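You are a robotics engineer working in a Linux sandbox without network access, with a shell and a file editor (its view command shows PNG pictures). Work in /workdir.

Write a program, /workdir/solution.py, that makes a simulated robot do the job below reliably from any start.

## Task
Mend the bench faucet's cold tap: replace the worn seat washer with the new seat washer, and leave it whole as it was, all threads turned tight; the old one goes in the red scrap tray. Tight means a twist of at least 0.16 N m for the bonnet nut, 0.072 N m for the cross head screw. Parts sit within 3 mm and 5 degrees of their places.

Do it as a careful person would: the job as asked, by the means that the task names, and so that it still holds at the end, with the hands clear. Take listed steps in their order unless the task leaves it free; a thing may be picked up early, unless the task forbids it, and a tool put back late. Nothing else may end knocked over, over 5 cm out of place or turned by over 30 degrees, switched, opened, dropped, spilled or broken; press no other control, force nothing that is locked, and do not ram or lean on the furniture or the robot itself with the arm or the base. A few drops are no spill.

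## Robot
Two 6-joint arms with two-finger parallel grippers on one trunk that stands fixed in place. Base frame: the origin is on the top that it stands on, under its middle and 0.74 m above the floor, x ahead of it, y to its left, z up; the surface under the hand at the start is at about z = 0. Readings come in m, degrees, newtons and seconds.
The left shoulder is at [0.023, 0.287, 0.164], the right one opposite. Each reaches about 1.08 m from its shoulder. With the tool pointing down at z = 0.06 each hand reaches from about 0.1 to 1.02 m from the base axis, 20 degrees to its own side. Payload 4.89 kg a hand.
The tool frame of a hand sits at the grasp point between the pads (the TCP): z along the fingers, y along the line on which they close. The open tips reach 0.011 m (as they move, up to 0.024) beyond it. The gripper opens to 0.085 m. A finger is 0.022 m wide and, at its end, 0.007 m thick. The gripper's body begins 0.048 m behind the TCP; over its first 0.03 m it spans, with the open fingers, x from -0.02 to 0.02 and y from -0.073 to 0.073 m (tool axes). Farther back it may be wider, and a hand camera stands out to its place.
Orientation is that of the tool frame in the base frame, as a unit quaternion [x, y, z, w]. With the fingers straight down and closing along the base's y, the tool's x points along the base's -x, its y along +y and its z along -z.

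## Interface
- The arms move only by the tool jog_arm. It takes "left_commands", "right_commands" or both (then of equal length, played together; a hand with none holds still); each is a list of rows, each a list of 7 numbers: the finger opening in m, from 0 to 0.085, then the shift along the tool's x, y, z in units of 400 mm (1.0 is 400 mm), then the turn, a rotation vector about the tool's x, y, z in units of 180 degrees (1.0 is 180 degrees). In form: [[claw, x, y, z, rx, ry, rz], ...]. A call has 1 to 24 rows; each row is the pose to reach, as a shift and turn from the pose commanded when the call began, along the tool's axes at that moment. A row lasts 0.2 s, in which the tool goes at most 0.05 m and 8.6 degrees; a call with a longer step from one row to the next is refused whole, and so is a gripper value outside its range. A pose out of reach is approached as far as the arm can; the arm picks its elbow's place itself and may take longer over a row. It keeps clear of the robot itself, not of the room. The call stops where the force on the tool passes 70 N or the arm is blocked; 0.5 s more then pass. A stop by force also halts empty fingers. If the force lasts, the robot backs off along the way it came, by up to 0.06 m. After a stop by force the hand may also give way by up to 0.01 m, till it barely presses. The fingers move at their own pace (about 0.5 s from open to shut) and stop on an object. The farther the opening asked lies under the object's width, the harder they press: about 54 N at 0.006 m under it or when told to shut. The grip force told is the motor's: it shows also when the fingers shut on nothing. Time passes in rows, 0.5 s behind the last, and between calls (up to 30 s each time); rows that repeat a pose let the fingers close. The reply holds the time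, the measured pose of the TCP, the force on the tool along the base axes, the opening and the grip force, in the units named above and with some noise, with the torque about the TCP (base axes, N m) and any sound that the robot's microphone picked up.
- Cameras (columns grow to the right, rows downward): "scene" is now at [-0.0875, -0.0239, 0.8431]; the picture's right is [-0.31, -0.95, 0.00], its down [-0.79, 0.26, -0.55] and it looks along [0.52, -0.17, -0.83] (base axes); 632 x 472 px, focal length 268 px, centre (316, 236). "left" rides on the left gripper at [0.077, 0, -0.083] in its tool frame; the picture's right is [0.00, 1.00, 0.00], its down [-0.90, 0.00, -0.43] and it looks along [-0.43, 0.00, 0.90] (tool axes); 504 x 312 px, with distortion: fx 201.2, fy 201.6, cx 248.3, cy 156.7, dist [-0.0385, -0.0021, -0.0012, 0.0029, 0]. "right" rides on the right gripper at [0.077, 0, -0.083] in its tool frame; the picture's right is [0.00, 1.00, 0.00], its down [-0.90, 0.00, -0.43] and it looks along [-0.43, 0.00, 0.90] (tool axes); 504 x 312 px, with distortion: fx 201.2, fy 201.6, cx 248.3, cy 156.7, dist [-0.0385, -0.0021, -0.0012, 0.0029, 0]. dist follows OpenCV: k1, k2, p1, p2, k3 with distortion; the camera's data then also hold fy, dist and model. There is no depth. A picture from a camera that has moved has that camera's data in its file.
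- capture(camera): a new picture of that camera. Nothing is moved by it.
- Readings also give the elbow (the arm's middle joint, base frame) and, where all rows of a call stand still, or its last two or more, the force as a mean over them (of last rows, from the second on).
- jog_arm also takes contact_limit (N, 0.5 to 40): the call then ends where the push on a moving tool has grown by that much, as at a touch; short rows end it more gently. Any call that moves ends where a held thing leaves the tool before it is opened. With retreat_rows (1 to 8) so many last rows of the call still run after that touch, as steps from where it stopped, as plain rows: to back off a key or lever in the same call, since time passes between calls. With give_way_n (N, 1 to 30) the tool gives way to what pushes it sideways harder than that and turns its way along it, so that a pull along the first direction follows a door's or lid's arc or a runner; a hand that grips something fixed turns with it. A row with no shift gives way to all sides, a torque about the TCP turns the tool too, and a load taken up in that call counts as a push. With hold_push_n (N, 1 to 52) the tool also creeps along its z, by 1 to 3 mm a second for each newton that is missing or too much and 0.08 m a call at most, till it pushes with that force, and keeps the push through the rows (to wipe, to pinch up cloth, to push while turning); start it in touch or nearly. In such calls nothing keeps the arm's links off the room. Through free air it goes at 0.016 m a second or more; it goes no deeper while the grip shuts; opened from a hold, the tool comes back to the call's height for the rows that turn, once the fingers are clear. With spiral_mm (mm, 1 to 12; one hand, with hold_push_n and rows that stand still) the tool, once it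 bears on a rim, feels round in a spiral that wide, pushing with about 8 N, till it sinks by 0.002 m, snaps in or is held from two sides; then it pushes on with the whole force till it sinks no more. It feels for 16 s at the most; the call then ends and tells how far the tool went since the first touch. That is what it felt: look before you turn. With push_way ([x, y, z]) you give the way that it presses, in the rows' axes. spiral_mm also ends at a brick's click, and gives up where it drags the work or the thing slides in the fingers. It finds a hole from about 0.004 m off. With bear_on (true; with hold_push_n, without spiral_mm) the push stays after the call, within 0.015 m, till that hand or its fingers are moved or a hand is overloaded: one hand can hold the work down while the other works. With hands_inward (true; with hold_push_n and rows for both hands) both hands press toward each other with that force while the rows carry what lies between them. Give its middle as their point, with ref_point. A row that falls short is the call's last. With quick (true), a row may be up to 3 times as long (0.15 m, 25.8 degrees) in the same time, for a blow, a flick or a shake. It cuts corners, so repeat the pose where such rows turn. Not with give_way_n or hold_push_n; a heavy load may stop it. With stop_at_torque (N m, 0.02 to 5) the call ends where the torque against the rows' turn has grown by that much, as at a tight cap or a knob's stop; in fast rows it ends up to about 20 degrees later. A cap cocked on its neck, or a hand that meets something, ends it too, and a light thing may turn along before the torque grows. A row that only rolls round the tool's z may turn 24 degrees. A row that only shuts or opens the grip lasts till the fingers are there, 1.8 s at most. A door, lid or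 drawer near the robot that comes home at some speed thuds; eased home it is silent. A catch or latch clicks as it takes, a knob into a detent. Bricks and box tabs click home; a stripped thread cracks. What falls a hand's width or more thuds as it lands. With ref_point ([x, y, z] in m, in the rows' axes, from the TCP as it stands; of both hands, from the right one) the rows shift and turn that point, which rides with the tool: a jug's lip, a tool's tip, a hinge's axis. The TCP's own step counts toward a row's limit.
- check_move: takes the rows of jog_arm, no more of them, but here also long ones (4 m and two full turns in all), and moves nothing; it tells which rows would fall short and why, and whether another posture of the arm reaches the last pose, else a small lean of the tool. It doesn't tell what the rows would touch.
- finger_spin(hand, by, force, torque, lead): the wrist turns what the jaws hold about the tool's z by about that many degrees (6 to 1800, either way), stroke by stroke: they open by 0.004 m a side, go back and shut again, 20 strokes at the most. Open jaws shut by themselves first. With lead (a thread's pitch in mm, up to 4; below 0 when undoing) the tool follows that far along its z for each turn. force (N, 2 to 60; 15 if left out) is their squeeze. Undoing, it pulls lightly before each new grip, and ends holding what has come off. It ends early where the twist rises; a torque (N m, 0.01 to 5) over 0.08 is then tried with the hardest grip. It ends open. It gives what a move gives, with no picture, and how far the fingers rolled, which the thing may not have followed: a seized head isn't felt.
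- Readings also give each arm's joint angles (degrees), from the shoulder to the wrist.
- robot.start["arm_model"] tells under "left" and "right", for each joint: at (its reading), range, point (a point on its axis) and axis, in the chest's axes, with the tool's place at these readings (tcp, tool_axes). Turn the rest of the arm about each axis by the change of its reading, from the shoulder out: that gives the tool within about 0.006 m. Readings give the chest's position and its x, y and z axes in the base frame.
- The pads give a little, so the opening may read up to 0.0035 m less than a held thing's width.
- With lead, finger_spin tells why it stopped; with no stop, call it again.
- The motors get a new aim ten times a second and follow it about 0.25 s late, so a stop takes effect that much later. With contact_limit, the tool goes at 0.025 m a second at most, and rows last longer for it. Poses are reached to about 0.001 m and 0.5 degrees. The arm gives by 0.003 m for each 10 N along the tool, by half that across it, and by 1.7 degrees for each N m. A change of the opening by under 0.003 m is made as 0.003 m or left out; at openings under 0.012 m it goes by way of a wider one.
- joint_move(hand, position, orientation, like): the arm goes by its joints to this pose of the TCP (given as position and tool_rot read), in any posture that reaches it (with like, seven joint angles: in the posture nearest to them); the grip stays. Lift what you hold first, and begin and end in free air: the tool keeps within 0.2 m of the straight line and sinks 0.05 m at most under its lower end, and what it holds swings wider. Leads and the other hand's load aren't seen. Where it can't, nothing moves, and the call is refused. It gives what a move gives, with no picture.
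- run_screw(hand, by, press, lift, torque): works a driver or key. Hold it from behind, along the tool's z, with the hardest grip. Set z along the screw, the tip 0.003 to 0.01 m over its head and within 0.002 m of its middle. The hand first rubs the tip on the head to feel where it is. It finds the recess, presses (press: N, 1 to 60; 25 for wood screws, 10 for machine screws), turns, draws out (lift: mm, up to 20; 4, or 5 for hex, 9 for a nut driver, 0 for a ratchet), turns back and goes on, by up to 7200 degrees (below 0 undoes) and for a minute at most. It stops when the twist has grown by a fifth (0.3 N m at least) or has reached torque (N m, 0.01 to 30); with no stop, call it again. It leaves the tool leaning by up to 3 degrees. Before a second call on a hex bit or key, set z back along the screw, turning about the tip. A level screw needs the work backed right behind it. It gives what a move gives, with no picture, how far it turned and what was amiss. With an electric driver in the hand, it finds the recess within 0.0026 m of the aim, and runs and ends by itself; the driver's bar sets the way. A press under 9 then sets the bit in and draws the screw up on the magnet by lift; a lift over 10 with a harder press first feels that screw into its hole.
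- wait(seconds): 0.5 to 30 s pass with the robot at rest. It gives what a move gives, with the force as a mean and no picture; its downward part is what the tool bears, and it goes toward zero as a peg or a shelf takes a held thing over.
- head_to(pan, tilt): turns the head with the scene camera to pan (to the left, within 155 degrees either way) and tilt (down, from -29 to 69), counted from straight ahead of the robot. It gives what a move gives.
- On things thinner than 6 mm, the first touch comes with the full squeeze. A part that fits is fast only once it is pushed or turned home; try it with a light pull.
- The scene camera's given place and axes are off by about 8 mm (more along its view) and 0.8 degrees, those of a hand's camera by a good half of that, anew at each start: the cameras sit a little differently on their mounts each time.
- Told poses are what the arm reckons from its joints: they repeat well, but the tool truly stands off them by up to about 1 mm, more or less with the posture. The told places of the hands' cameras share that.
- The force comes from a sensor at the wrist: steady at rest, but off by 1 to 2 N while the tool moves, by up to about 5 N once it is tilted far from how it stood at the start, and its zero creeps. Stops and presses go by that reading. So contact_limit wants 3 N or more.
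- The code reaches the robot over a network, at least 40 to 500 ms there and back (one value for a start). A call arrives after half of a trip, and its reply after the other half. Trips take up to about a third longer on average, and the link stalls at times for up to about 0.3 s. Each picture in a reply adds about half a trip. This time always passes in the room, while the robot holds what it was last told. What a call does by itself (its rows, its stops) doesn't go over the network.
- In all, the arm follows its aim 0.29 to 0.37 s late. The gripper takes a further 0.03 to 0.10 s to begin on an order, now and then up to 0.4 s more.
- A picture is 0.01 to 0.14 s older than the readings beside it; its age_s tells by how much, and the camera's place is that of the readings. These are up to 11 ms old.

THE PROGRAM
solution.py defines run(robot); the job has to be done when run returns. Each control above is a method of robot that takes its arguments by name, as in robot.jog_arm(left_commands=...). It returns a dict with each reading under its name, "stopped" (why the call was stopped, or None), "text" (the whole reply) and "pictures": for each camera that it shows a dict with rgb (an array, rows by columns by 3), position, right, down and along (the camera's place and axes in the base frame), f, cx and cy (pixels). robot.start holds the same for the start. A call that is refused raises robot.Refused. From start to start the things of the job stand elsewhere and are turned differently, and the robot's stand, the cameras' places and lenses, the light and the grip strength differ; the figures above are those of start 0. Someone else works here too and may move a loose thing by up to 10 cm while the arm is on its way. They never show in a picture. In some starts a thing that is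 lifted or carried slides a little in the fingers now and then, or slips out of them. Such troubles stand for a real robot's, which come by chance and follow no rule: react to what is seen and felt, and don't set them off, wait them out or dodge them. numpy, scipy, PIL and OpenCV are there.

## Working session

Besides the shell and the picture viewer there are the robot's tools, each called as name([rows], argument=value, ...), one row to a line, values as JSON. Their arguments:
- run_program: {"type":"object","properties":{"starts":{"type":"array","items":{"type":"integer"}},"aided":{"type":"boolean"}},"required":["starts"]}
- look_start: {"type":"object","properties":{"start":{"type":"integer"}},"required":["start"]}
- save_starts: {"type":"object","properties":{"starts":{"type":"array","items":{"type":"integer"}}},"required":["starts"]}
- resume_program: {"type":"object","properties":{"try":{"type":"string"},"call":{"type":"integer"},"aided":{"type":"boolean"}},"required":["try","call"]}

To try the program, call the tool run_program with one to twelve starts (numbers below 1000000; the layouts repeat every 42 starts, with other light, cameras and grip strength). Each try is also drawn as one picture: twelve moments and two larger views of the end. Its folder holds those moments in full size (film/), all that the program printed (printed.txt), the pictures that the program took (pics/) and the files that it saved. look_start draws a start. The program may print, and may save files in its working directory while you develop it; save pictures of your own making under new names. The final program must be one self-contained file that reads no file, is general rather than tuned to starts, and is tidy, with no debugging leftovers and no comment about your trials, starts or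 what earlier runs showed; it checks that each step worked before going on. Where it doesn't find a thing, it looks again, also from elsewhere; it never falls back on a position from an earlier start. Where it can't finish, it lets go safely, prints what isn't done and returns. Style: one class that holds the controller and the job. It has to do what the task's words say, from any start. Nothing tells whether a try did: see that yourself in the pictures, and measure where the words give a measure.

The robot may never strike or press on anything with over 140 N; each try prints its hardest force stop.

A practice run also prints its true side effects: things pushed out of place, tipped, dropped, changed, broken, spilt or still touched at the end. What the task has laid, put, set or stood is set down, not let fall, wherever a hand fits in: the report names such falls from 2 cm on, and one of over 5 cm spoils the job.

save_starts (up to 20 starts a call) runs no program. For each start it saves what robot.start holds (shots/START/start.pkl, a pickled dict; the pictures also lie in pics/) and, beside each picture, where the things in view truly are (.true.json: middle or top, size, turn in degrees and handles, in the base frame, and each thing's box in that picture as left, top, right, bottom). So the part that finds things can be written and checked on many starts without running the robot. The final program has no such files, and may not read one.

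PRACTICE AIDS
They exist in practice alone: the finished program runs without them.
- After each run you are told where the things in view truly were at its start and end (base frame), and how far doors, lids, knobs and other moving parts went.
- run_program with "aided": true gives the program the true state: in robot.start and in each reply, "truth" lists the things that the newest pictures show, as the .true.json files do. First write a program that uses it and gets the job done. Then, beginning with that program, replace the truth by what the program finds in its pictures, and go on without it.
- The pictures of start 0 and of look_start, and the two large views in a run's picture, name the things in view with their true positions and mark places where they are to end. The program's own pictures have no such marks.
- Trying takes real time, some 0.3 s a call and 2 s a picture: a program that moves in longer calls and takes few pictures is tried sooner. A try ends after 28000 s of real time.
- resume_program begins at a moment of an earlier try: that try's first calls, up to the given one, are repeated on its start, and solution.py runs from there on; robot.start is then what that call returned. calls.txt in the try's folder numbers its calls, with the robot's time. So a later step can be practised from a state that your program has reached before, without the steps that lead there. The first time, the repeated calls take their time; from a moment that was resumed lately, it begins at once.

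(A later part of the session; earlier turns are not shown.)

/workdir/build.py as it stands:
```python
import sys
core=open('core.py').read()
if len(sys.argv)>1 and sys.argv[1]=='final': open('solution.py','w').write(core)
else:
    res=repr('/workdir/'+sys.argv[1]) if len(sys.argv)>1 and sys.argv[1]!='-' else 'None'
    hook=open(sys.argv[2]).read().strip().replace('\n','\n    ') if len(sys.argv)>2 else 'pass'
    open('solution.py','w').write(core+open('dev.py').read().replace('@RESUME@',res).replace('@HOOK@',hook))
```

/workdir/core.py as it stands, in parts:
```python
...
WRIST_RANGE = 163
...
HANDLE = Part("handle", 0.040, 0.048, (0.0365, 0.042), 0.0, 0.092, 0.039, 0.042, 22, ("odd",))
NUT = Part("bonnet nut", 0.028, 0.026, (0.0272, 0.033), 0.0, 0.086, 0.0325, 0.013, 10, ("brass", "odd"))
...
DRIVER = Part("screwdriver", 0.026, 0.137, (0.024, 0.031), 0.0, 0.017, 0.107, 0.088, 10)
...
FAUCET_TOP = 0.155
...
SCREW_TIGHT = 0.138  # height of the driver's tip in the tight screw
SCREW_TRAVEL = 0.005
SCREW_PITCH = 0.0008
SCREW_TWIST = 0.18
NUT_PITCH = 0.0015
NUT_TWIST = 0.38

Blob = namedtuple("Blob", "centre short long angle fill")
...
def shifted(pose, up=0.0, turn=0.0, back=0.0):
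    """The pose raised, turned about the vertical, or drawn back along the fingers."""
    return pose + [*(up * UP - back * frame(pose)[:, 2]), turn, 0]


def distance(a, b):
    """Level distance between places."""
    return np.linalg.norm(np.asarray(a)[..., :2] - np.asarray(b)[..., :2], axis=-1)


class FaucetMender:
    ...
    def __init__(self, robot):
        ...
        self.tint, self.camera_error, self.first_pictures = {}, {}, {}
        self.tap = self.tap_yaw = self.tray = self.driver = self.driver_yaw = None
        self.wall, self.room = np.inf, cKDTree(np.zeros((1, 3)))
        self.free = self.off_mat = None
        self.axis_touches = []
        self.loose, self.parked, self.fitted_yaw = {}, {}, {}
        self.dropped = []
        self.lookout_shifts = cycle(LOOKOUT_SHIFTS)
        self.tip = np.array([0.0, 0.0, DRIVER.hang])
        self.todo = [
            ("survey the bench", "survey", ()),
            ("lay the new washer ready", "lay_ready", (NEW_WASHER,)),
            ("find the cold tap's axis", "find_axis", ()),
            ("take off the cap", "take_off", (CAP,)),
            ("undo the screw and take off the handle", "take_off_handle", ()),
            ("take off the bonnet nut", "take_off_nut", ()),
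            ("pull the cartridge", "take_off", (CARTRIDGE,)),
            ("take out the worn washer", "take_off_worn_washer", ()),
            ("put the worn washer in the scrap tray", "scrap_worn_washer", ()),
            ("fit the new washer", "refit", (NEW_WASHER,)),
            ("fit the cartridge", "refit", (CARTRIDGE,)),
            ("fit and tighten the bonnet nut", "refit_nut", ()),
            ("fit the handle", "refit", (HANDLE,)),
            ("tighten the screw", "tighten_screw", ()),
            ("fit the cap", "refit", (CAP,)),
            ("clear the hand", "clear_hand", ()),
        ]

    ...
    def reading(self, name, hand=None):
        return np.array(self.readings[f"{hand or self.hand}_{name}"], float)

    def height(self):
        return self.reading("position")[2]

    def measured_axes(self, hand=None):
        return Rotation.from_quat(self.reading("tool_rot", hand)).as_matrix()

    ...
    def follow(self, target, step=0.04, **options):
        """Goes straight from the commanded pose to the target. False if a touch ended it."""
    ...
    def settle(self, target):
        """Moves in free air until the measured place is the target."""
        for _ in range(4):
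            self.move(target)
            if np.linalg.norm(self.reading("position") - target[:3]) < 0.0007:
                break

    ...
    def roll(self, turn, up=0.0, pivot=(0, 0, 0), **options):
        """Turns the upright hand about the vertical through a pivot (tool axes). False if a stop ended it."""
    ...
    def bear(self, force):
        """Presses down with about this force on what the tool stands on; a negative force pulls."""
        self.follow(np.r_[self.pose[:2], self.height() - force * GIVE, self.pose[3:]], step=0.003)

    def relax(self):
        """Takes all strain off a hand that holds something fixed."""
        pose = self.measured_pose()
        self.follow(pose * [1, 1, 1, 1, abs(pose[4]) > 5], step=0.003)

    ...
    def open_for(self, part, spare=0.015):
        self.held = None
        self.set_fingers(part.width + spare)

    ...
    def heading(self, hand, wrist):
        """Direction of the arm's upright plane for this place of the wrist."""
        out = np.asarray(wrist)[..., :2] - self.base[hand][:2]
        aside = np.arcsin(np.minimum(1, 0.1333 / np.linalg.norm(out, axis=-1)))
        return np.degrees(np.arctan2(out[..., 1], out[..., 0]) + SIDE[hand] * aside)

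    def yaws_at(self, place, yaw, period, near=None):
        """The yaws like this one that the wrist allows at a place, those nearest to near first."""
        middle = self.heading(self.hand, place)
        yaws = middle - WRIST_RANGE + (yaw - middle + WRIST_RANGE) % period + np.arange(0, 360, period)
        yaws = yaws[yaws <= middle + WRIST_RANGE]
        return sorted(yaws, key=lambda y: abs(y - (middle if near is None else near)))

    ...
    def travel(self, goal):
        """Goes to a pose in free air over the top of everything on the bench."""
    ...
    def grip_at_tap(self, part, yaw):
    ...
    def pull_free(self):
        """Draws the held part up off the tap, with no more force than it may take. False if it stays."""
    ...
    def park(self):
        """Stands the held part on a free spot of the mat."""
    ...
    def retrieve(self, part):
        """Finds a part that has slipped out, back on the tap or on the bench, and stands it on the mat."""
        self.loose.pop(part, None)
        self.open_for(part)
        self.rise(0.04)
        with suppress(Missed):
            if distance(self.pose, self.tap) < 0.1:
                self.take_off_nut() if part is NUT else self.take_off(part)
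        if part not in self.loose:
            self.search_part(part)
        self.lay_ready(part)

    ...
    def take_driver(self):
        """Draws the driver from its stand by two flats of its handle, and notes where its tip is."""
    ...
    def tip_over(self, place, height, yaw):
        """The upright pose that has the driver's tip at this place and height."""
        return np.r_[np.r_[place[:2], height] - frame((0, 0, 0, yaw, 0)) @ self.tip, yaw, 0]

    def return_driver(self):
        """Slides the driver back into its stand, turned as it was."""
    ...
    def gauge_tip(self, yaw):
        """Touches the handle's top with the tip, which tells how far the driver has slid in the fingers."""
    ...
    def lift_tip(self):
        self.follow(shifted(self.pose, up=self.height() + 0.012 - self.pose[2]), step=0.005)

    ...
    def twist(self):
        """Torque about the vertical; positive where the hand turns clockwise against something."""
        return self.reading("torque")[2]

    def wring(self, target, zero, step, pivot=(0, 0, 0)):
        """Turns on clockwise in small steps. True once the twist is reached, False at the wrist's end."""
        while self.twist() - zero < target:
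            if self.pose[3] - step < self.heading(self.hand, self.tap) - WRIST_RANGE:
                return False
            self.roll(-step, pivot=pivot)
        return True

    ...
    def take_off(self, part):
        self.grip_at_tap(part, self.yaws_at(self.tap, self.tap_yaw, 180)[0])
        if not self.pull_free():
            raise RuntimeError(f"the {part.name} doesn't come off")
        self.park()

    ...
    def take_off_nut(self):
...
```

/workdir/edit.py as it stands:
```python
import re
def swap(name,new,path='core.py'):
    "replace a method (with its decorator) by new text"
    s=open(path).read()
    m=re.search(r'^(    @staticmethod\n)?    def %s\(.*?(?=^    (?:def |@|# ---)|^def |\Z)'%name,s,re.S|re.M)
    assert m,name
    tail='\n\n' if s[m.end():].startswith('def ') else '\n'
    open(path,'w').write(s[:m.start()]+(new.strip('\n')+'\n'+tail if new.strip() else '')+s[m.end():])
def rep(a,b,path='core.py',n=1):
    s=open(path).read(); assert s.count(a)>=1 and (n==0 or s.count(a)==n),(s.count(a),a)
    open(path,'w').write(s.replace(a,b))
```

```bash
cd /workdir && ls runs/050_start73 && awk 'NR>=150 && NR<=300' runs/050_start73/x_log.txt | cut -c1-190
```

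```text
calls.txt
film
film.png
pics
printed.txt
solution.py
x_ck121.pkl
x_ck68.pkl
x_ck7.pkl
x_ck87.pkl
x_data.pkl
x_log.txt
151  280.0 l   251.0     8.0  245.2   68.4  -0.2 F  -0.8   0.1   4.3 Tz  0.00 g 25.8 51N roll<screw_stroke<screw_strokes<take_off_handle  
152  281.8 l   251.1     7.8  257.3   68.5  -0.1 F  -0.2  -0.2  -1.2 Tz  0.00 g 25.8 51N lift_tip<screw_strokes<take_off_handle  
153  285.6 l   247.7     6.5  257.2 -201.0   0.0 F   0.1  -0.5  -1.2 Tz  0.02 g 25.8 51N roll<screw_strokes<take_off_handle  
154  287.0 l   247.7     6.5  257.0 -201.5   0.0 F   0.5  -0.4  -1.2 Tz  0.01 g 25.8 51N move<settle<screw_stroke<screw_strokes<take_off_handle  
155  289.0 l   248.2     6.6  246.2 -201.6  -0.0 F   0.3   1.1   7.4 Tz  0.02 g 25.8 51N screw_stroke<screw_strokes<take_off_handle  
156  292.8 l   251.1     7.8  245.9   68.5  -0.2 F  -0.3   0.3   5.1 Tz  0.00 g 25.8 51N roll<screw_stroke<screw_strokes<take_off_handle  
157  294.6 l   250.8     7.8  258.1   68.5  -0.3 F   0.3   0.1  -1.6 Tz  0.01 g 25.8 51N lift_tip<screw_strokes<take_off_handle  
158  298.4 l   247.4     6.2  257.8 -201.0   0.1 F   0.4  -0.9  -0.9 Tz  0.02 g 25.8 51N roll<screw_strokes<take_off_handle  
   ~held 158 short cross screwdriver [ 1.5 -0.3 41.8] tilt 2 (SLID)
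159  299.8 l   247.6     6.0  258.5 -201.6   0.1 F   0.3  -0.5  -1.2 Tz  0.02 g 25.8 51N move<settle<screw_stroke<screw_strokes<take_off_handle  
160  301.1 l   247.5     7.0  258.4 -201.6   0.1 F   0.0  -0.2  -1.1 Tz  0.01 g 25.8 51N move<settle<screw_stroke<screw_strokes<take_off_handle  
161  303.1 l   248.6     6.7  250.1 -201.6  -0.0 F  -1.4   1.2  13.9 Tz  0.01 g 25.8 50N screw_stroke<screw_strokes<take_off_handle  
162  305.1 l   248.3     6.4  261.9 -201.6   0.1 F   0.3  -0.2  -1.3 Tz  0.02 g 25.8 50N lift_tip<screw_strokes<take_off_handle  
163  306.7 l   248.3     6.4  261.6 -200.9   0.1 F   0.3  -0.2  -1.1 Tz  0.01 g 25.8 51N roll<screw_strokes<take_off_handle  
164  308.1 l   242.8    -6.1  266.4 -200.9   0.1 F   0.3   0.2  -0.7 Tz  0.01 g 25.8 51N move<settle<touch_down<gauge_tip<screw_strokes<take_off_hand  
165  310.2 l   243.4    -6.3  250.4 -200.9   0.1 F   0.3  -0.2   0.7 Tz  0.02 g 25.8 51N feel<touch_down<gauge_tip<screw_strokes<take_off_handle  STOP
166  311.8 l   243.3    -5.3  268.8 -200.9   0.1 F  -0.2  -0.7  -1.1 Tz  0.01 g 25.8 51N move<rise<gauge_tip<screw_strokes<take_off_handle  
167  313.2 l   248.2     7.3  260.9 -201.5   0.1 F   0.3  -0.5  -1.0 Tz  0.01 g 25.8 51N move<settle<screw_stroke<screw_strokes<take_off_handle  
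168  314.6 l   248.0     7.2  261.7 -201.4   0.1 F   0.5  -0.2  -1.0 Tz  0.01 g 25.8 51N move<settle<screw_stroke<screw_strokes<take_off_handle  
169  316.6 l   248.1     6.8  249.6 -201.4   0.1 F   1.5   1.3   6.3 Tz  0.01 g 25.8 50N screw_stroke<screw_strokes<take_off_handle  
170  320.4 l   250.6     8.5  250.5   68.4   0.2 F  -0.5   1.1   7.3 Tz  0.00 g 25.8 51N roll<screw_stroke<screw_strokes<take_off_handle  
   ~held 170 short cross screwdriver [-0.2 -1.4 41.5] tilt 2 (SLID)
171  322.2 l   250.7     8.6  262.5   68.4   0.4 F   0.3  -0.3  -1.2 Tz  0.00 g 25.8 51N lift_tip<screw_strokes<take_off_handle  
172  326.0 l   248.3     7.0  262.0 -201.3  -0.1 F  -0.2  -0.2  -1.0 Tz  0.01 g 25.8 51N roll<screw_strokes<take_off_handle  
173  327.4 l   248.3     7.0  262.0 -201.3  -0.1 F  -0.3  -0.5  -1.5 Tz  0.01 g 25.8 51N move<settle<screw_stroke<screw_strokes<take_off_handle  
174  329.4 l   248.6     6.5  250.4 -201.3  -0.1 F   0.2   1.5   5.9 Tz  0.02 g 25.8 50N screw_stroke<screw_strokes<take_off_handle  
   ~held 174 short cross screwdriver [ 0.7  0.4 41.4] tilt 2 (SLID)
175  333.2 l   251.0     8.2  251.0   68.2   0.1 F  -0.5   1.3   5.5 Tz  0.00 g 25.8 51N roll<screw_stroke<screw_strokes<take_off_handle  
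176  335.0 l   250.6     8.4  263.0   68.4   0.3 F   0.0  -0.3  -1.2 Tz  0.00 g 25.8 50N lift_tip<screw_strokes<take_off_handle  
   ~held 176 short cross screwdriver [-0.4 -1.3 42. ] tilt 2 (SLID)
177  338.8 l   247.8     7.2  263.3 -201.5  -0.2 F   0.2  -0.8  -0.7 Tz  0.01 g 25.8 51N roll<screw_strokes<take_off_handle  
178  340.1 l   247.8     7.2  263.3 -201.5  -0.2 F   0.2  -0.9  -1.4 Tz  0.01 g 25.8 51N move<settle<screw_stroke<screw_strokes<take_off_handle  
179  342.1 l   248.2     7.3  252.1 -201.6   0.0 F   0.4   0.9   7.1 Tz  0.01 g 25.8 51N screw_stroke<screw_strokes<take_off_handle  
180  345.9 l   250.9     7.7  251.5   68.2  -0.1 F  -0.7   0.8   5.0 Tz  0.00 g 25.8 50N roll<screw_stroke<screw_strokes<take_off_handle  
181  347.8 l   250.8     8.0  263.8   68.2   0.1 F  -0.1  -0.6  -1.2 Tz  0.01 g 25.8 51N lift_tip<screw_strokes<take_off_handle  
182  351.7 l   248.0     7.2  263.3 -201.4  -0.0 F   0.4  -0.5  -1.2 Tz  0.02 g 25.8 50N roll<screw_strokes<take_off_handle  
   ~held 182 short cross screwdriver [ 1.  -0.1 43.3] tilt 2 (SLID)
183  353.1 l   247.9     7.2  263.3 -201.3  -0.0 F   0.1  -0.5  -0.8 Tz  0.02 g 25.8 51N move<settle<screw_stroke<screw_strokes<take_off_handle  
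184  355.1 l   248.2     6.7  253.1 -201.3  -0.0 F  -0.7   0.3   9.1 Tz  0.02 g 25.8 50N screw_stroke<screw_strokes<take_off_handle  
185  358.9 l   251.0     7.7  253.6   68.2   0.0 F  -1.0   1.9  10.3 Tz -0.01 g 25.8 50N roll<screw_stroke<screw_strokes<take_off_handle  
186  360.9 l   251.0     8.2  265.8   68.2   0.2 F   0.2  -0.4  -1.4 Tz  0.01 g 25.8 50N lift_tip<screw_strokes<take_off_handle  
187  364.7 l   248.3     6.7  265.7 -201.1  -0.2 F   0.2  -0.5  -0.6 Tz  0.01 g 25.8 51N roll<screw_strokes<take_off_handle  
188  366.1 l   243.1    -5.8  270.7 -201.6  -0.2 F  -0.1  -0.1  -1.3 Tz  0.01 g 25.8 51N move<settle<touch_down<gauge_tip<screw_strokes<take_off_hand  
189  368.4 l   243.5    -6.3  251.7 -201.6  -0.2 F   0.1  -0.5   0.9 Tz  0.02 g 25.8 51N feel<touch_down<gauge_tip<screw_strokes<take_off_handle  STOP
190  370.0 l   243.0    -5.7  269.8 -201.6  -0.2 F   0.4  -0.5  -1.8 Tz  0.01 g 25.8 50N move<rise<gauge_tip<screw_strokes<take_off_handle  
191  371.4 l   248.6     7.6  264.5 -201.1   0.3 F  -0.1  -0.1  -1.0 Tz  0.02 g 25.8 51N move<settle<screw_stroke<screw_strokes<take_off_handle  
192  372.8 l   248.4     7.6  264.5 -201.1   0.3 F   0.2  -0.2  -0.7 Tz  0.01 g 25.8 51N move<settle<screw_stroke<screw_strokes<take_off_handle  
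193  374.8 l   248.2     7.1  253.3 -201.1   0.2 F  -0.7   0.8   7.6 Tz  0.02 g 25.8 51N screw_stroke<screw_strokes<take_off_handle  
194  378.6 l   251.1     7.6  254.1   68.7  -0.1 F  -0.5   0.6   7.2 Tz -0.01 g 25.8 51N roll<screw_stroke<screw_strokes<take_off_handle  
195  380.6 l   250.9     7.7  266.3   68.7   0.1 F   0.3   0.0  -1.3 Tz  0.00 g 25.8 50N lift_tip<screw_strokes<take_off_handle  
   ~held 195 short cross screwdriver [-0.7 -0.8 42.3] tilt 2 (SLID)
196  384.4 l   247.7     7.4  266.1 -201.1  -0.1 F   0.0   0.1  -0.4 Tz  0.01 g 25.8 50N roll<screw_strokes<take_off_handle  
197  385.8 l   247.7     7.4  266.1 -201.1  -0.1 F   0.5   0.0  -0.2 Tz  0.02 g 25.8 51N move<settle<screw_stroke<screw_strokes<take_off_handle  
198  387.2 l   248.5     7.3  266.4 -201.1  -0.1 F   0.3  -0.3  -0.8 Tz  0.01 g 25.8 51N move<settle<screw_stroke<screw_strokes<take_off_handle  
   ~held 198 short cross screwdriver [ 0.6 -0.1 43.4] tilt 2 (SLID)
199  389.2 l   249.0     7.3  254.2 -201.1  -0.1 F  -0.3   0.1   5.0 Tz  0.03 g 25.8 51N screw_stroke<screw_strokes<take_off_handle  
200  393.0 l   251.2     7.7  254.2   68.8   0.0 F   0.3   0.1   2.3 Tz  0.01 g 25.8 51N roll<screw_stroke<screw_strokes<take_off_handle  
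201  394.8 l   251.1     7.7  266.4   68.8   0.0 F   0.2   0.1  -1.3 Tz  0.01 g 25.8 51N lift_tip<screw_strokes<take_off_handle  
202  398.6 l   248.4     7.4  266.1 -201.3   0.1 F  -0.3  -0.5  -1.0 Tz  0.02 g 25.8 50N roll<screw_strokes<take_off_handle  
203  400.0 l   248.4     7.4  266.1 -201.3   0.1 F  -0.1  -0.1  -1.3 Tz  0.01 g 25.8 50N move<settle<screw_stroke<screw_strokes<take_off_handle  
204  402.0 l   248.1     7.5  257.3 -201.2  -0.1 F  -0.7   2.1  12.9 Tz  0.02 g 25.8 51N screw_stroke<screw_strokes<take_off_handle  
205  405.8 l   252.5     6.4  257.5   68.5   0.2 F   0.9  -1.1  10.7 Tz  0.02 g 25.8 51N roll<screw_stroke<screw_strokes<take_off_handle  
   ~held 205 short cross screwdriver [-1.3 -0.8 43.5] tilt 1 (SLID)
206  407.8 l   251.5     7.6  269.8   68.5  -0.1 F   0.4   0.0  -1.6 Tz  0.01 g 25.8 51N lift_tip<screw_strokes<take_off_handle  
207  411.6 l   248.6     7.5  269.4 -201.4  -0.1 F   0.6  -0.6  -0.9 Tz  0.01 g 25.8 51N roll<screw_strokes<take_off_handle  
208  413.0 l   243.7    -5.5  271.5 -201.3  -0.1 F  -0.1   0.1  -0.6 Tz  0.01 g 25.8 51N move<settle<touch_down<gauge_tip<screw_strokes<take_off_hand  
209  415.2 l   244.0    -5.9  252.0 -201.3  -0.1 F  -0.2  -0.1   1.2 Tz  0.02 g 25.8 51N feel<touch_down<gauge_tip<screw_strokes<take_off_handle  STOP
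210  416.8 l   243.6    -5.5  269.9 -201.3  -0.1 F   0.2  -0.4  -1.1 Tz  0.01 g 25.8 50N move<rise<gauge_tip<screw_strokes<take_off_handle  
211  418.2 l   246.7     8.1  266.3 -201.3   0.3 F   0.0  -0.4  -0.4 Tz  0.01 g 25.8 51N move<settle<screw_stroke<screw_strokes<take_off_handle  
212  420.2 l   247.2     8.5  257.4 -201.3   0.2 F  -1.0   1.4  12.3 Tz  0.01 g 25.8 51N screw_stroke<screw_strokes<take_off_handle  
213  424.8 l   252.7     8.3  257.3   68.5   0.5 F   0.4  -1.9  10.5 Tz  0.01 g 25.8 51N roll<screw_stroke<screw_strokes<take_off_handle  
214  426.8 l   251.3     9.1  269.4   68.7   0.1 F  -0.1  -0.1  -1.2 Tz  0.01 g 25.8 51N lift_tip<screw_strokes<take_off_handle  
215  431.4 l   246.4     8.3  269.1 -201.2   0.3 F   0.6  -0.7  -1.2 Tz  0.01 g 25.8 51N roll<screw_strokes<take_off_handle  
   ~held 215 short cross screwdriver [ 0.4  0.1 43.1] tilt 0 (SLID)
216  432.8 l   242.2    -4.8  272.1 -201.2   0.3 F   0.3   0.0  -1.0 Tz  0.01 g 25.8 51N move<settle<touch_down<gauge_tip<screw_strokes<take_off_hand  
217  435.2 l   242.1    -5.2  252.1 -201.2   0.4 F   0.0  -0.2   1.4 Tz  0.02 g 25.8 50N feel<touch_down<gauge_tip<screw_strokes<take_off_handle  STOP
218  436.8 l   242.2    -4.8  270.1 -201.2  -0.2 F   0.6  -0.1  -1.4 Tz  0.01 g 25.8 51N move<rise<gauge_tip<screw_strokes<take_off_handle  
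219  438.2 l   249.9     6.9  266.5 -201.2  -0.2 F  -0.4  -0.2  -0.6 Tz  0.02 g 25.8 51N move<settle<screw_stroke<screw_strokes<take_off_handle  
220  440.2 l   250.4     6.9  254.1 -201.2   0.3 F   0.8  -1.0   4.8 Tz  0.01 g 25.8 50N screw_stroke<screw_strokes<take_off_handle  
221  444.2 l   250.7     6.7  252.8   68.5   0.1 F   0.6  -0.2  -0.1 Tz -0.88 g 29.6 51N roll<screw_stroke<screw_strokes<take_off_handle  
   ~held 221 short cross screwdriver [ 3.6 -0.8 40.8] tilt 3 (SLID)
222  446.0 l   250.9     6.2  264.7   69.1   0.2 F   0.2  -0.2  -1.4 Tz -0.01 g 29.6 51N lift_tip<screw_strokes<take_off_handle  
223  449.8 l   249.7     6.6  264.5 -201.4  -0.2 F   0.2   0.0  -1.0 Tz  0.02 g 29.6 51N roll<screw_strokes<take_off_handle  
224  451.2 l   249.7     6.6  264.5 -201.3  -0.2 F   0.1  -0.3  -0.9 Tz  0.01 g 29.6 50N move<settle<screw_stroke<screw_strokes<take_off_handle  
225  453.2 l   249.8     6.8  252.4 -201.3   0.0 F   0.0  -0.3   4.5 Tz  0.01 g 29.6 51N screw_stroke<screw_strokes<take_off_handle  
226  457.0 l   250.6     6.5  252.2   68.7   0.1 F  -0.6  -0.1   2.7 Tz  0.01 g 29.6 51N roll<screw_stroke<screw_strokes<take_off_handle  
227  458.8 l   250.7     6.8  264.5   68.6   0.1 F   0.2  -0.1  -1.5 Tz  0.01 g 29.6 50N lift_tip<screw_strokes<take_off_handle  
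228  462.6 l   249.8     6.6  264.4 -201.3  -0.0 F   0.0  -0.2  -1.3 Tz  0.02 g 29.6 51N roll<screw_strokes<take_off_handle  
229  464.0 l   249.8     6.6  264.1 -201.3  -0.0 F   0.4  -0.4  -1.3 Tz  0.01 g 29.6 51N move<settle<screw_stroke<screw_strokes<take_off_handle  
230  466.0 l   249.6     6.8  252.2 -201.3   0.0 F   0.1   0.5   5.3 Tz  0.01 g 29.6 51N screw_stroke<screw_strokes<take_off_handle  
231  469.8 l   251.0     6.2  252.5   68.4  -0.1 F  -0.6   0.3   5.0 Tz  0.02 g 29.6 50N roll<screw_stroke<screw_strokes<take_off_handle  
232  471.6 l   250.6     6.3  264.8   68.4  -0.1 F  -0.3  -0.2  -1.1 Tz  0.01 g 29.6 51N lift_tip<screw_strokes<take_off_handle  
233  475.4 l   249.7     7.1  264.9 -201.4   0.0 F  -0.2  -0.3  -0.9 Tz  0.02 g 29.6 52N roll<screw_strokes<take_off_handle  
234  476.8 l   249.7     7.1  264.9 -201.4   0.0 F  -0.3   0.0  -0.6 Tz  0.02 g 29.6 51N move<settle<screw_stroke<screw_strokes<take_off_handle  
235  478.8 l   250.0     6.8  252.2 -201.4   0.1 F  -0.2   0.4   4.3 Tz  0.02 g 29.6 51N screw_stroke<screw_strokes<take_off_handle  
236  482.6 l   251.0     6.4  252.2   68.7  -0.1 F  -0.3   0.4   2.0 Tz  0.01 g 29.6 51N roll<screw_stroke<screw_strokes<take_off_handle  
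237  484.3 l   250.8     6.4  264.1   68.5   0.0 F   0.2  -0.1  -1.6 Tz -0.01 g 29.6 51N lift_tip<screw_strokes<take_off_handle  
238  488.1 l   249.9     7.1  264.3 -201.1   0.0 F   0.1  -0.1  -1.1 Tz  0.01 g 29.2 51N roll<screw_strokes<take_off_handle  
239  489.5 l   249.9     7.1  264.3 -201.1   0.0 F   0.1  -0.1  -1.0 Tz  0.00 g 29.2 51N move<settle<screw_stroke<screw_strokes<take_off_handle  
240  491.5 l   250.1     6.9  252.3 -201.1   0.1 F   0.0   0.4   5.7 Tz  0.02 g 29.2 51N screw_stroke<screw_strokes<take_off_handle  
241  495.3 l   251.2     6.4  252.4   68.7   0.1 F  -0.5   0.8   4.7 Tz  0.01 g 29.2 51N roll<screw_stroke<screw_strokes<take_off_handle  
242  497.1 l   251.1     6.7  264.6   68.7   0.1 F   0.0  -0.4  -1.0 Tz -0.01 g 29.2 51N lift_tip<screw_strokes<take_off_handle  
243  500.9 l   250.2     7.1  264.6 -201.2  -0.1 F  -0.3  -0.4  -1.2 Tz  0.01 g 29.2 51N roll<screw_strokes<take_off_handle  
244  502.3 l   250.2     7.1  264.6 -201.2  -0.1 F   0.4  -0.1  -0.9 Tz  0.01 g 29.2 51N move<settle<screw_stroke<screw_strokes<take_off_handle  
245  504.3 l   250.2     7.2  252.4 -201.2   0.0 F  -0.3   0.1   4.7 Tz  0.02 g 29.2 52N screw_stroke<screw_strokes<take_off_handle  
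246  508.1 l   250.8     6.3  252.2   68.4  -0.1 F  -0.1   0.3   5.5 Tz  0.01 g 29.2 51N roll<screw_stroke<screw_strokes<take_off_handle  
247  509.9 l   251.0     6.2  264.2   68.4  -0.1 F   0.3   0.0  -1.2 Tz -0.01 g 29.2 51N lift_tip<screw_strokes<take_off_handle  
248  513.7 l   250.0     6.9  264.4 -201.3  -0.1 F   0.2  -0.1  -0.9 Tz  0.00 g 29.2 50N roll<screw_strokes<take_off_handle  
249  515.1 l   250.0     6.9  264.3 -201.3  -0.1 F   0.2  -0.1  -0.7 Tz  0.00 g 29.2 51N move<settle<screw_stroke<screw_strokes<take_off_handle  
250  517.1 l   250.0     6.7  252.2 -201.3  -0.1 F  -0.3   0.3   5.7 Tz  0.02 g 29.2 51N screw_stroke<screw_strokes<take_off_handle  
251  520.9 l   250.8     6.3  252.2   68.5   0.1 F  -0.8   1.0   5.1 Tz  0.00 g 29.2 50N roll<screw_stroke<screw_strokes<take_off_handle  
252  522.6 l   250.7     6.3  264.4   68.5   0.2 F   0.5  -0.2  -1.4 Tz  0.01 g 29.2 51N lift_tip<screw_strokes<take_off_handle  
253  526.5 l   250.0     7.4  264.3 -201.2  -0.2 F   0.3  -0.2  -1.1 Tz  0.00 g 29.2 50N roll<screw_strokes<take_off_handle  
254  527.9 l   249.9     6.3  263.9 -201.6  -0.2 F   0.2  -0.1  -0.8 Tz  0.01 g 29.2 50N move<settle<screw_stroke<screw_strokes<take_off_handle  
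255  529.8 l   250.0     6.4  252.3 -201.6  -0.2 F  -0.4   0.7   6.7 Tz  0.01 g 29.2 50N screw_stroke<screw_strokes<take_off_handle  
256  533.6 l   250.9     5.9  252.3   68.4  -0.1 F  -0.4   0.5   5.0 Tz  0.01 g 29.2 51N roll<screw_stroke<screw_strokes<take_off_handle  
257  535.4 l   250.9     6.1  264.4   68.4  -0.1 F   0.5   0.1  -1.0 Tz  0.00 g 29.2 51N lift_tip<screw_strokes<take_off_handle  
258  539.2 l   250.1     6.9  264.1 -201.2  -0.0 F   0.1  -0.3  -1.4 Tz  0.01 g 29.2 51N roll<screw_strokes<take_off_handle  
259  540.6 l   250.2     6.9  264.1 -201.2  -0.0 F   0.3  -0.4  -1.3 Tz  0.01 g 29.2 50N move<settle<screw_stroke<screw_strokes<take_off_handle  
260  542.6 l   250.2     6.8  252.3 -201.2   0.1 F  -1.1   1.0   7.1 Tz  0.01 g 29.2 52N screw_stroke<screw_strokes<take_off_handle  
261  546.4 l   250.7     5.7  252.4   68.4  -0.2 F  -0.6   0.6   4.9 Tz  0.01 g 29.2 51N roll<screw_stroke<screw_strokes<take_off_handle  
262  548.2 l   250.7     6.0  264.5   68.6  -0.1 F   0.0  -0.2  -1.4 Tz  0.00 g 29.2 51N lift_tip<screw_strokes<take_off_handle  
263  552.0 l   249.6     7.0  264.3 -201.1   0.1 F   0.5   0.2  -0.6 Tz -0.01 g 29.2 51N roll<screw_strokes<take_off_handle  
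264  553.4 l   249.8     7.0  265.1 -201.6   0.1 F   0.4   0.1  -0.8 Tz -0.01 g 29.2 51N move<settle<screw_stroke<screw_strokes<take_off_handle  
265  554.8 l   250.3     6.9  264.6 -201.6   0.1 F   0.4   0.4  -0.8 Tz  0.00 g 29.2 51N move<settle<screw_stroke<screw_strokes<take_off_handle  
266  556.8 l   250.4     6.6  252.4 -201.6   0.1 F  -0.7   0.7   5.3 Tz  0.01 g 29.2 51N screw_stroke<screw_strokes<take_off_handle  
267  560.6 l   251.1     5.4  252.3   68.7  -0.1 F  -0.9   0.6   5.4 Tz  0.00 g 29.2 50N roll<screw_stroke<screw_strokes<take_off_handle  
268  562.4 l   250.9     5.8  264.4   68.7  -0.3 F   0.6   0.2  -1.5 Tz -0.01 g 29.2 51N lift_tip<screw_strokes<take_off_handle  
269  566.2 l   250.2     6.9  264.0 -201.1  -0.1 F   0.2  -0.1  -0.8 Tz  0.01 g 29.2 50N roll<screw_strokes<take_off_handle  
270  567.6 l   250.2     6.9  264.0 -201.1  -0.1 F  -0.1  -0.3  -0.7 Tz  0.01 g 29.2 50N move<settle<screw_stroke<screw_strokes<take_off_handle  
271  569.6 l   250.4     6.9  252.2 -201.1   0.0 F  -0.8   0.5   5.9 Tz  0.01 g 29.2 51N screw_stroke<screw_strokes<take_off_handle  
272  573.4 l   250.7     5.5  252.5   68.6  -0.3 F  -0.6   0.9   5.4 Tz  0.01 g 29.2 51N roll<screw_stroke<screw_strokes<take_off_handle  
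273  575.2 l   250.5     6.2  264.4   68.6  -0.3 F   0.0   0.2  -1.3 Tz -0.01 g 29.2 51N lift_tip<screw_strokes<take_off_handle  
274  579.0 l   250.6     6.6  264.3 -201.3  -0.1 F   0.3  -0.8  -0.9 Tz  0.00 g 28.6 51N roll<screw_strokes<take_off_handle  
275  580.4 l   250.6     6.6  264.3 -201.2  -0.1 F   0.2  -0.2  -1.1 Tz  0.00 g 28.6 51N move<settle<screw_stroke<screw_strokes<take_off_handle  
276  582.3 l   250.3     6.6  252.5 -201.2   0.0 F  -0.4   0.1   5.5 Tz  0.01 g 28.6 51N screw_stroke<screw_strokes<take_off_handle  
277  586.1 l   250.7     5.6  252.3   68.7  -0.2 F  -0.4   0.8   5.1 Tz  0.01 g 28.6 51N roll<screw_stroke<screw_strokes<take_off_handle  
278  587.9 l   250.8     5.7  264.1   68.7  -0.1 F   0.0  -0.3  -0.9 Tz -0.01 g 28.6 51N lift_tip<screw_strokes<take_off_handle  
279  591.7 l   249.9     6.7  264.3 -201.0   0.1 F   0.2  -0.1  -0.7 Tz  0.02 g 28.6 51N roll<screw_strokes<take_off_handle  
280  593.1 l   249.9     6.7  264.1 -201.5   0.1 F  -0.1   0.0  -0.9 Tz  0.01 g 28.6 51N move<settle<screw_stroke<screw_strokes<take_off_handle  
281  595.1 l   250.0     6.5  252.5 -201.5   0.1 F  -0.7   0.2   5.7 Tz  0.02 g 28.6 51N screw_stroke<screw_strokes<take_off_handle  
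282  598.9 l   250.8     5.8  252.5   68.7  -0.2 F  -0.4   1.0   5.1 Tz  0.02 g 28.6 51N roll<screw_stroke<screw_strokes<take_off_handle  
283  600.7 l   250.7     6.2  264.4   68.7  -0.2 F   0.5  -0.5  -1.7 Tz  0.00 g 28.6 51N lift_tip<screw_strokes<take_off_handle  
284  604.5 l   250.0     6.3  264.5 -201.1   0.0 F   0.3  -0.2  -1.0 Tz  0.00 g 28.6 51N roll<screw_strokes<take_off_handle  
285  605.9 l   250.0     6.3  264.5 -201.0   0.0 F   0.5   0.0  -1.3 Tz  0.00 g 28.6 50N move<settle<screw_stroke<screw_strokes<take_off_handle  
286  607.9 l   250.1     6.7  252.3 -201.0   0.0 F  -0.5   0.8   4.9 Tz  0.02 g 28.6 51N screw_stroke<screw_strokes<take_off_handle  
287  611.7 l   251.0     6.0  252.5   68.7  -0.1 F  -0.1   0.6   2.5 Tz  0.01 g 28.6 51N roll<screw_stroke<screw_strokes<take_off_handle  
288  613.5 l   250.7     6.5  264.7   68.7  -0.1 F   0.4   0.1  -1.7 Tz  0.00 g 28.6 50N lift_tip<screw_strokes<take_off_handle  
289  617.3 l   249.4     7.4  264.4 -201.1  -0.1 F   0.5   0.0  -0.7 Tz  0.00 g 28.6 50N roll<screw_strokes<take_off_handle  
290  618.7 l   249.4     7.4  264.4 -201.1  -0.1 F   0.2  -0.2  -0.8 Tz  0.00 g 28.6 51N move<settle<screw_stroke<screw_strokes<take_off_handle  
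291  620.1 l   250.4     7.3  264.1 -201.6  -0.1 F   0.1   0.1  -0.9 Tz  0.01 g 28.6 51N move<settle<screw_stroke<screw_strokes<take_off_handle  
```

```bash
cd /workdir && awk 'NR>=95 && NR<=150' runs/050_start73/x_log.txt | cut -c1-190; tail -20 runs/050_start73/x_log.txt | cut -c1-200; cat runs/050_start73/printed.txt | tail -20
```

```text
 96  177.3 l   249.9     6.2  178.0 -130.3  -0.2 F   0.2  -0.6  -0.6 Tz  0.00 g 22.1 49N pull_free<take_off  
 97  178.9 l   250.2     6.1  183.9 -130.3  -0.2 F   0.2  -0.3  -0.3 Tz  0.00 g 22.1 49N feel<pull_free<take_off  
100  181.0 l   250.4     6.0  214.3 -130.3  -0.2 F   0.1  -0.1  -0.7 Tz  0.01 g 22.1 48N move<travel<drop_here<take_off  
101  182.9 l   318.9  -106.8  213.5 -130.5   0.0 F   0.0   0.6  -0.2 Tz  0.01 g 22.1 49N move<travel<drop_here<take_off  
102  185.2 l   318.9  -106.6  213.6 -130.5   0.0 F  -0.3   0.1   0.3 Tz  0.01 g 85.3  0N set_fingers<drop_here<take_off thud 
   ~moved 102 blue button cap [0.32, -0.107, 0.191] -> [0.367, -0.151, 0.007] yaw -130.0 -139.0 tilt 180
103  187.3 l   319.0  -106.8  273.2 -130.5   0.0 F  -0.2  -0.2  -0.8 Tz  0.01 g 85.3  0N move<rise<drop_here<take_off  
105  193.9 l   281.8   -42.0  303.2  -36.2  -0.1 F   0.2  -0.2  -0.6 Tz  0.01 g 85.3  0N move<travel<look_round<drop_here<take_off  
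106  197.3 l   247.6    17.4  330.4   50.0   0.1 F   0.4  -0.7  -0.4 Tz  0.00 g 85.3  0N move<travel<look_round<drop_here<take_off  
107 capture snap<look_round<drop_here<take_off
108  200.0 l   247.7    17.3  330.2  -40.2   0.2 F   0.3  -0.2  -0.3 Tz  0.01 g 85.3  0N roll<turn_to<travel<look_round<drop_here<take_off  
109  201.4 l   247.7    17.3  330.2  -40.2   0.2 F   0.1   0.0   0.0 Tz  0.01 g 85.3  0N move<travel<look_round<drop_here<take_off  
110 capture snap<look_round<drop_here<take_off
111  204.1 l   247.6    17.9  330.2 -130.2  -0.1 F   0.3  -0.6  -0.3 Tz  0.00 g 85.3  0N roll<turn_to<travel<look_round<drop_here<take_off  
112  205.5 l   247.6    17.9  330.2 -130.1  -0.2 F   0.5  -0.3  -0.1 Tz  0.00 g 85.3  0N move<travel<look_round<drop_here<take_off  
113 capture snap<look_round<drop_here<take_off
114  207.8 l   247.4    18.2  229.2 -130.1  -0.2 F  -0.3  -0.7   0.5 Tz  0.03 g 85.3  0N move<travel<look_round<drop_here<take_off  
115 capture snap<look_round<drop_here<take_off
116  210.5 l   247.4    18.2  229.3  -40.2   0.1 F   0.0   0.0   0.2 Tz  0.01 g 85.3  0N roll<turn_to<travel<look_round<drop_here<take_off  
117  211.9 l   247.4    18.2  229.3  -40.2   0.1 F  -0.1  -0.5  -0.2 Tz  0.02 g 85.3  0N move<travel<look_round<drop_here<take_off  
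118 capture snap<look_round<drop_here<take_off
119  214.6 l   247.4    18.4  230.0   49.8  -0.2 F  -0.1  -0.2   0.2 Tz  0.02 g 85.3  0N roll<turn_to<travel<look_round<drop_here<take_off  
120  216.0 l   247.4    18.4  230.0   49.7  -0.2 F   0.3   0.4   0.5 Tz  0.03 g 85.3  0N move<travel<look_round<drop_here<take_off  
121 capture snap<look_round<drop_here<take_off
   dropped blue cap ([0.367, -0.151, 0.007], 180)
== call 121 t 216 done: take off the cap 
123  220.9 l   352.5   393.6  219.7  -61.6  -0.1 F   0.0  -0.5  -0.2 Tz  0.00 g 85.3  0N move<travel<locate_driver<take_driver<take_off_handle  
124 capture snap<locate_driver<take_driver<take_off_handle
125  223.6 l   352.4   393.5  219.6   28.2  -0.3 F  -0.2  -0.4  -0.1 Tz  0.01 g 85.3  0N roll<turn_to<travel<locate_driver<take_driver<take_off_handl  
126  225.0 l   352.4   393.5  219.6   28.2  -0.3 F  -0.1   0.1  -0.3 Tz  0.01 g 85.3  0N move<travel<locate_driver<take_driver<take_off_handle  
127 capture snap<locate_driver<take_driver<take_off_handle
128  227.5 l   352.4   393.5  219.6   28.2  -0.3 F   0.0  -0.2   0.1 Tz  0.01 g 41.1  0N set_fingers<open_for<take_driver<take_off_handle  
129  228.9 l   350.7   401.9  190.0   28.4  -0.1 F   0.3  -0.2   0.0 Tz  0.02 g 41.1  0N move<settle<take_driver<take_off_handle  
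130  233.5 l   350.0   401.9  123.4   28.4   0.0 F   0.2  -0.3   0.0 Tz  0.02 g 41.1  0N feel<take_driver<take_off_handle  
131  235.3 l   350.0   401.9  123.5   28.4   0.0 F   0.2  -0.2   0.1 Tz  0.02 g 41.1  0N set_fingers<open_for<find_flats<take_driver<take_off_handle  
132  237.3 l   350.0   401.9  123.5   28.4   0.0 F   0.6  -0.2  -0.3 Tz  0.01 g 25.8 50N set_fingers<close_on<find_flats<take_driver<take_off_handle  
133  241.1 l   349.9   401.7  173.7   28.4   0.0 F   0.4   0.2  -1.6 Tz  0.01 g 25.8 51N feel<take_driver<take_off_handle  
   ~held 133 short cross screwdriver [-1.1 -0.2 37.7] tilt 2 
134  242.7 l   350.0   401.8  233.3   28.4   0.0 F   0.0  -0.1  -1.4 Tz  0.00 g 25.8 50N move<take_driver<take_off_handle  
135 capture snap<find_stand_hole<take_driver<take_off_handle
137  245.1 l   350.0   401.7  292.0   28.4   0.0 F   0.2  -0.2  -1.2 Tz  0.00 g 25.8 51N move<travel<screw_strokes<take_off_handle  
138  249.1 l   297.0   197.4  291.9  -90.3  -0.3 F   0.4   0.6  -1.1 Tz  0.02 g 25.8 51N move<travel<screw_strokes<take_off_handle  
139  253.1 l   248.3     6.7  292.3 -201.2   0.1 F   0.3   0.0  -0.6 Tz  0.00 g 25.8 50N move<travel<screw_strokes<take_off_handle  
   ~held 139 short cross screwdriver [ 0.9  0.2 38.3] tilt 2 (SLID)
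140  254.5 l   243.0    -5.0  266.9 -201.1  -0.1 F   0.2   0.1  -0.6 Tz  0.02 g 25.8 51N move<settle<touch_down<gauge_tip<screw_strokes<take_off_hand  
141  256.8 l   242.9    -5.6  246.9 -201.1  -0.3 F   0.5   0.0   1.4 Tz  0.02 g 25.8 50N feel<touch_down<gauge_tip<screw_strokes<take_off_handle  STOP
142  258.4 l   243.1    -5.4  264.8 -201.1   0.1 F   0.5   0.2  -1.4 Tz  0.01 g 25.8 51N move<rise<gauge_tip<screw_strokes<take_off_handle  
143  259.8 l   247.4     7.4  256.9 -201.6   0.0 F   0.3  -0.7  -0.4 Tz  0.02 g 25.8 51N move<settle<screw_stroke<screw_strokes<take_off_handle  
144  261.8 l   247.8     7.3  245.1 -201.6   0.2 F  -0.5   0.7   7.7 Tz  0.04 g 25.8 50N screw_stroke<screw_strokes<take_off_handle  
145  265.8 l   250.8     8.6  244.8   68.6   0.2 F   0.3  -0.6   5.3 Tz  0.00 g 25.8 51N roll<screw_stroke<screw_strokes<take_off_handle  
146  267.6 l   250.9     8.6  256.9   68.7   0.1 F   0.1  -0.3  -1.5 Tz  0.00 g 25.8 50N lift_tip<screw_strokes<take_off_handle  
147  271.4 l   248.1     7.5  256.6 -201.5   0.0 F   0.5  -0.7  -1.0 Tz  0.01 g 25.8 51N roll<screw_strokes<take_off_handle  
148  272.8 l   248.1     7.6  256.5 -201.5   0.0 F   0.7  -0.3  -1.1 Tz  0.01 g 25.8 51N move<settle<screw_stroke<screw_strokes<take_off_handle  
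149  274.2 l   248.1     7.5  256.6 -201.5   0.0 F   0.2   0.1  -1.2 Tz  0.01 g 25.8 52N move<settle<screw_stroke<screw_strokes<take_off_handle  
150  276.2 l   248.3     6.7  244.8 -201.5  -0.0 F   0.0   1.3   5.9 Tz  0.02 g 25.8 51N screw_stroke<screw_strokes<take_off_handle  
151  280.0 l   251.0     8.0  245.2   68.4  -0.2 F  -0.8   0.1   4.3 Tz  0.00 g 25.8 51N roll<screw_stroke<screw_strokes<take_off_handle  
421  879.4 l   244.5     9.5  269.4 -201.3   0.0 F   0.4  -0.1  -1.7 Tz  0.00 g 25.8 52N roll<screw_strokes<take_off_handle  
422  880.8 l   239.5    -3.1  271.9 -201.3   0.0 F   0.3   0.4  -0.9 Tz  0.01 g 25.8 51N move<settle<touch_down<gauge_tip<screw_strokes<take_off_hand  
423  883.2 l   239.6    -3.3  251.9 -201.3   0.0 F   0.0  -0.3   1.0 Tz  0.03 g 25.8 51N feel<touch_down<gauge_tip<screw_strokes<take_off_handle  STOP
424  884.8 l   239.6    -3.1  270.0 -201.3   0.0 F   0.2  -0.5  -1.5 Tz  0.00 g 25.8 51N move<rise<gauge_tip<screw_strokes<take_off_handle  
426  886.7 l   239.7    -3.0  292.3 -201.3   0.0 F   0.2  -0.3  -1.8 Tz  0.00 g 25.8 51N move<travel<return_driver<let_go_safely  
427  890.7 l   295.2   205.3  291.7  -82.5   0.1 F   0.0  -0.2  -1.0 Tz  0.01 g 25.8 51N move<travel<return_driver<let_go_safely  
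   ~held 427 short cross screwdriver [ 4.5  1.5 43.7] tilt 1 (SLID)
428  894.7 l   347.6   399.7  292.6   28.4  -0.1 F   0.2  -0.7  -1.5 Tz  0.01 g 25.8 51N move<travel<return_driver<let_go_safely  
   ~held 428 short cross screwdriver [ 3.2 -0.2 43.6] tilt 1 (SLID)
429  896.3 l   347.7   399.9  240.3   28.4  -0.1 F   0.4  -0.1  -1.2 Tz  0.02 g 25.8 51N move<travel<return_driver<let_go_safely  
430 capture snap<find_stand_hole<return_driver<let_go_safely
431  898.4 l   348.2   399.3  184.9   28.2  -0.1 F   0.7  -0.1  -0.9 Tz  0.02 g 25.8 51N move<settle<touch_down<return_driver<let_go_safely  
432  900.6 l   348.5   399.8  168.5   28.2  -0.1 F   0.3  -0.3  -1.2 Tz  0.01 g 25.8 51N feel<touch_down<return_driver<let_go_safely  STOP
433  902.0 l   347.6   399.9  176.9   28.4  -0.1 F   0.5   0.1  -1.3 Tz  0.02 g 25.8 51N move<rise<return_driver<let_go_safely  
434  903.4 l   350.9   400.7  184.8   28.4  -0.1 F   0.2  -0.4  -1.2 Tz  0.00 g 25.8 51N move<settle<touch_down<return_driver<let_go_safely  
435  907.6 l   351.1   401.0  128.7   28.4  -0.1 F   0.0  -0.1   0.6 Tz  0.02 g 25.8 51N feel<touch_down<return_driver<let_go_safely  STOP
436  909.6 l   351.1   401.0  128.7   28.4  -0.1 F   0.1  -0.2  -0.5 Tz  0.01 g 40.8  0N set_fingers<open_for<return_driver<let_go_safely  
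437  911.8 l   350.9   400.6  198.6   28.4  -0.1 F  -0.2  -0.2  -0.8 Tz  0.01 g 40.8  0N move<rise<return_driver<let_go_safely  
438  913.8 l   351.0   400.6  198.6   28.4  -0.1 F  -0.1  -0.6  -1.3 Tz  0.01 g 52.7  0N set_fingers<let_go_safely  
439  915.6 l   350.9   400.9  210.1   28.4  -0.1 F   0.1   0.3  -1.3 Tz  0.00 g 52.7  0N feel<let_go_safely  
   dropped blue cap ([0.367, -0.151, 0.007], 180)
Stopped: the driver doesn't get hold of the screw. Not done: undo the screw and take off the handle; screw; take off the bonnet nut; pull the cartridge; take out the worn washer; drop; last.
```

```bash
cd /workdir && cp core.py old/core_050.py && cat > v/e1.py <<'EOF'
from edit import *
swap('screw_stroke','''
    def screw_stroke(self, start, turn, twist):
        """Sets the tip on the screw at a yaw and turns it, up to this twist. True if the tip has ended in the recess."""
        self.settle(self.tip_over(self.tap, self.screw_level + 0.012, start))
        self.follow(shifted(self.pose, up=-0.0145), step=0.004)
        if self.height() - self.tip[2] > self.screw_level + 0.004:
            return False
        rise = SCREW_PITCH * turn / 360
        whole = self.roll(turn, up=rise, pivot=self.tip, stop_at_torque=twist)
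        tip = self.reading("position") + self.measured_axes() @ self.tip
        if not -0.002 < tip[2] - self.screw_level - rise < 0.0015 or (turn > 0 and not whole):
            return False
        self.tip[:2] += 0.7 * ((self.tap - tip) * [1, 1, 0] @ self.measured_axes())[:2]
        self.screw_level = min(tip[2], self.screw_level + max(0, rise) + 0.0004, SCREW_LOOSE)
        return True
''')
swap('screw_strokes','''
    def screw_strokes(self, sense, twist):
        """Turns the screw stroke after stroke, feeling round for the recess. Tells of each whether it was in."""
        start = self.heading(self.hand, self.tap) - sense * (WRIST_RANGE - 10)
        self.travel(self.tip_over(self.tap, FAUCET_TOP + 0.03, start))
        self.gauge_tip(start)
        hits, misses, guess = 0, 0, self.tip[:2].copy()
        for _ in range(40):
            engaged = self.screw_stroke(start, 270 * sense, twist)
            yield engaged
            self.lift_tip()
            self.roll(start - self.pose[3], pivot=self.tip)
            slid = self.gauge_tip(start)
            if engaged:
                hits, misses, guess = hits + 1, 0, self.tip[:2].copy()
            elif abs(slid) < 0.001:
                misses += 1
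                self.tip[:2] = guess + 0.0015 * np.array(TIP_TRIALS[misses % len(TIP_TRIALS)])
            if hits == 16 or misses == len(TIP_TRIALS):
                return
''')
swap('take_off_handle','''
    def undo_screw(self):
        """Turns the screw out until it rises no more."""
        self.take_driver()
        levels = []
        for _ in self.screw_strokes(1, 0.35):
            levels.append(self.screw_level)
            if len(levels) > 2 and SCREW_LOOSE - 0.0017 < levels[-1] < levels[-3] + 0.0006:
                break
        self.lift_tip()
        self.return_driver()

    def take_off_handle(self):
        """Undoes the screw, which stays in the handle, and lifts both off."""
        for _ in range(4):
            self.undo_screw()
            self.grip_at_tap(HANDLE, self.yaws_at(self.tap, self.tap_yaw, 180)[0])
            if self.pull_free():
                self.screw_level = SCREW_LOOSE
                return self.park()
            self.open_for(HANDLE)
        raise RuntimeError("the handle doesn't come off")
''')
swap('tighten_screw','''
    def drive_screw(self):
        """Turns the screw in. True once it is down and tight."""
        zero = self.twist()
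        for engaged in self.screw_strokes(-1, 0.1):
            stiff = self.readings["stopped"] or self.twist() - zero > 0.06
            if engaged and stiff and self.screw_level < SCREW_TIGHT + 0.0015:
                self.bear(9)
                if self.wring(SCREW_TWIST, zero, 12, pivot=self.tip):
                    self.relax()
                    return True
        return False

    def tighten_screw(self):
        for _ in range(3):
            self.take_driver()
            tight = self.drive_screw()
            self.lift_tip()
            self.return_driver()
            if tight:
                return
        raise RuntimeError("the screw doesn't get tight")
''')
rep('''SCREW_TRAVEL = 0.005
''','''SCREW_LOOSE = 0.1435
''')
rep('''SCREW_TWIST = 0.18
''','''SCREW_TWIST = 0.18
TIP_TRIALS = [(0, 0), (1, 0), (-1, 0), (0, 1), (0, -1), (2, 0), (-2, 0), (1, 1), (-1, -1), (1, -1), (-1, 1),
              (3, 0), (-3, 0), (2, 1), (-2, -1), (2, -1), (-2, 1)]  # steps across the pads and along the closing line
''')
rep('''        self.tip = np.array([0.0, 0.0, DRIVER.hang])
        self.todo''','''        self.tip = np.array([0.0, 0.0, DRIVER.hang])
        self.screw_level = SCREW_TIGHT
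        self.todo''')
rep('''            if distance(self.pose, self.tap) < 0.1:
                self.take_off_nut() if part is NUT else self.take_off(part)
''','''            if distance(self.pose, self.tap) < 0.1 and part is NUT:
                self.take_off_nut()
            elif distance(self.pose, self.tap) < 0.1:
                self.take_off(part)
''')
EOF
python v/e1.py 2>&1 || PYTHONPATH=. python v/e1.py; grep -n "SCREW_TRAVEL" core.py; python -c "import core"; python build.py
```

```text
(no output)
```

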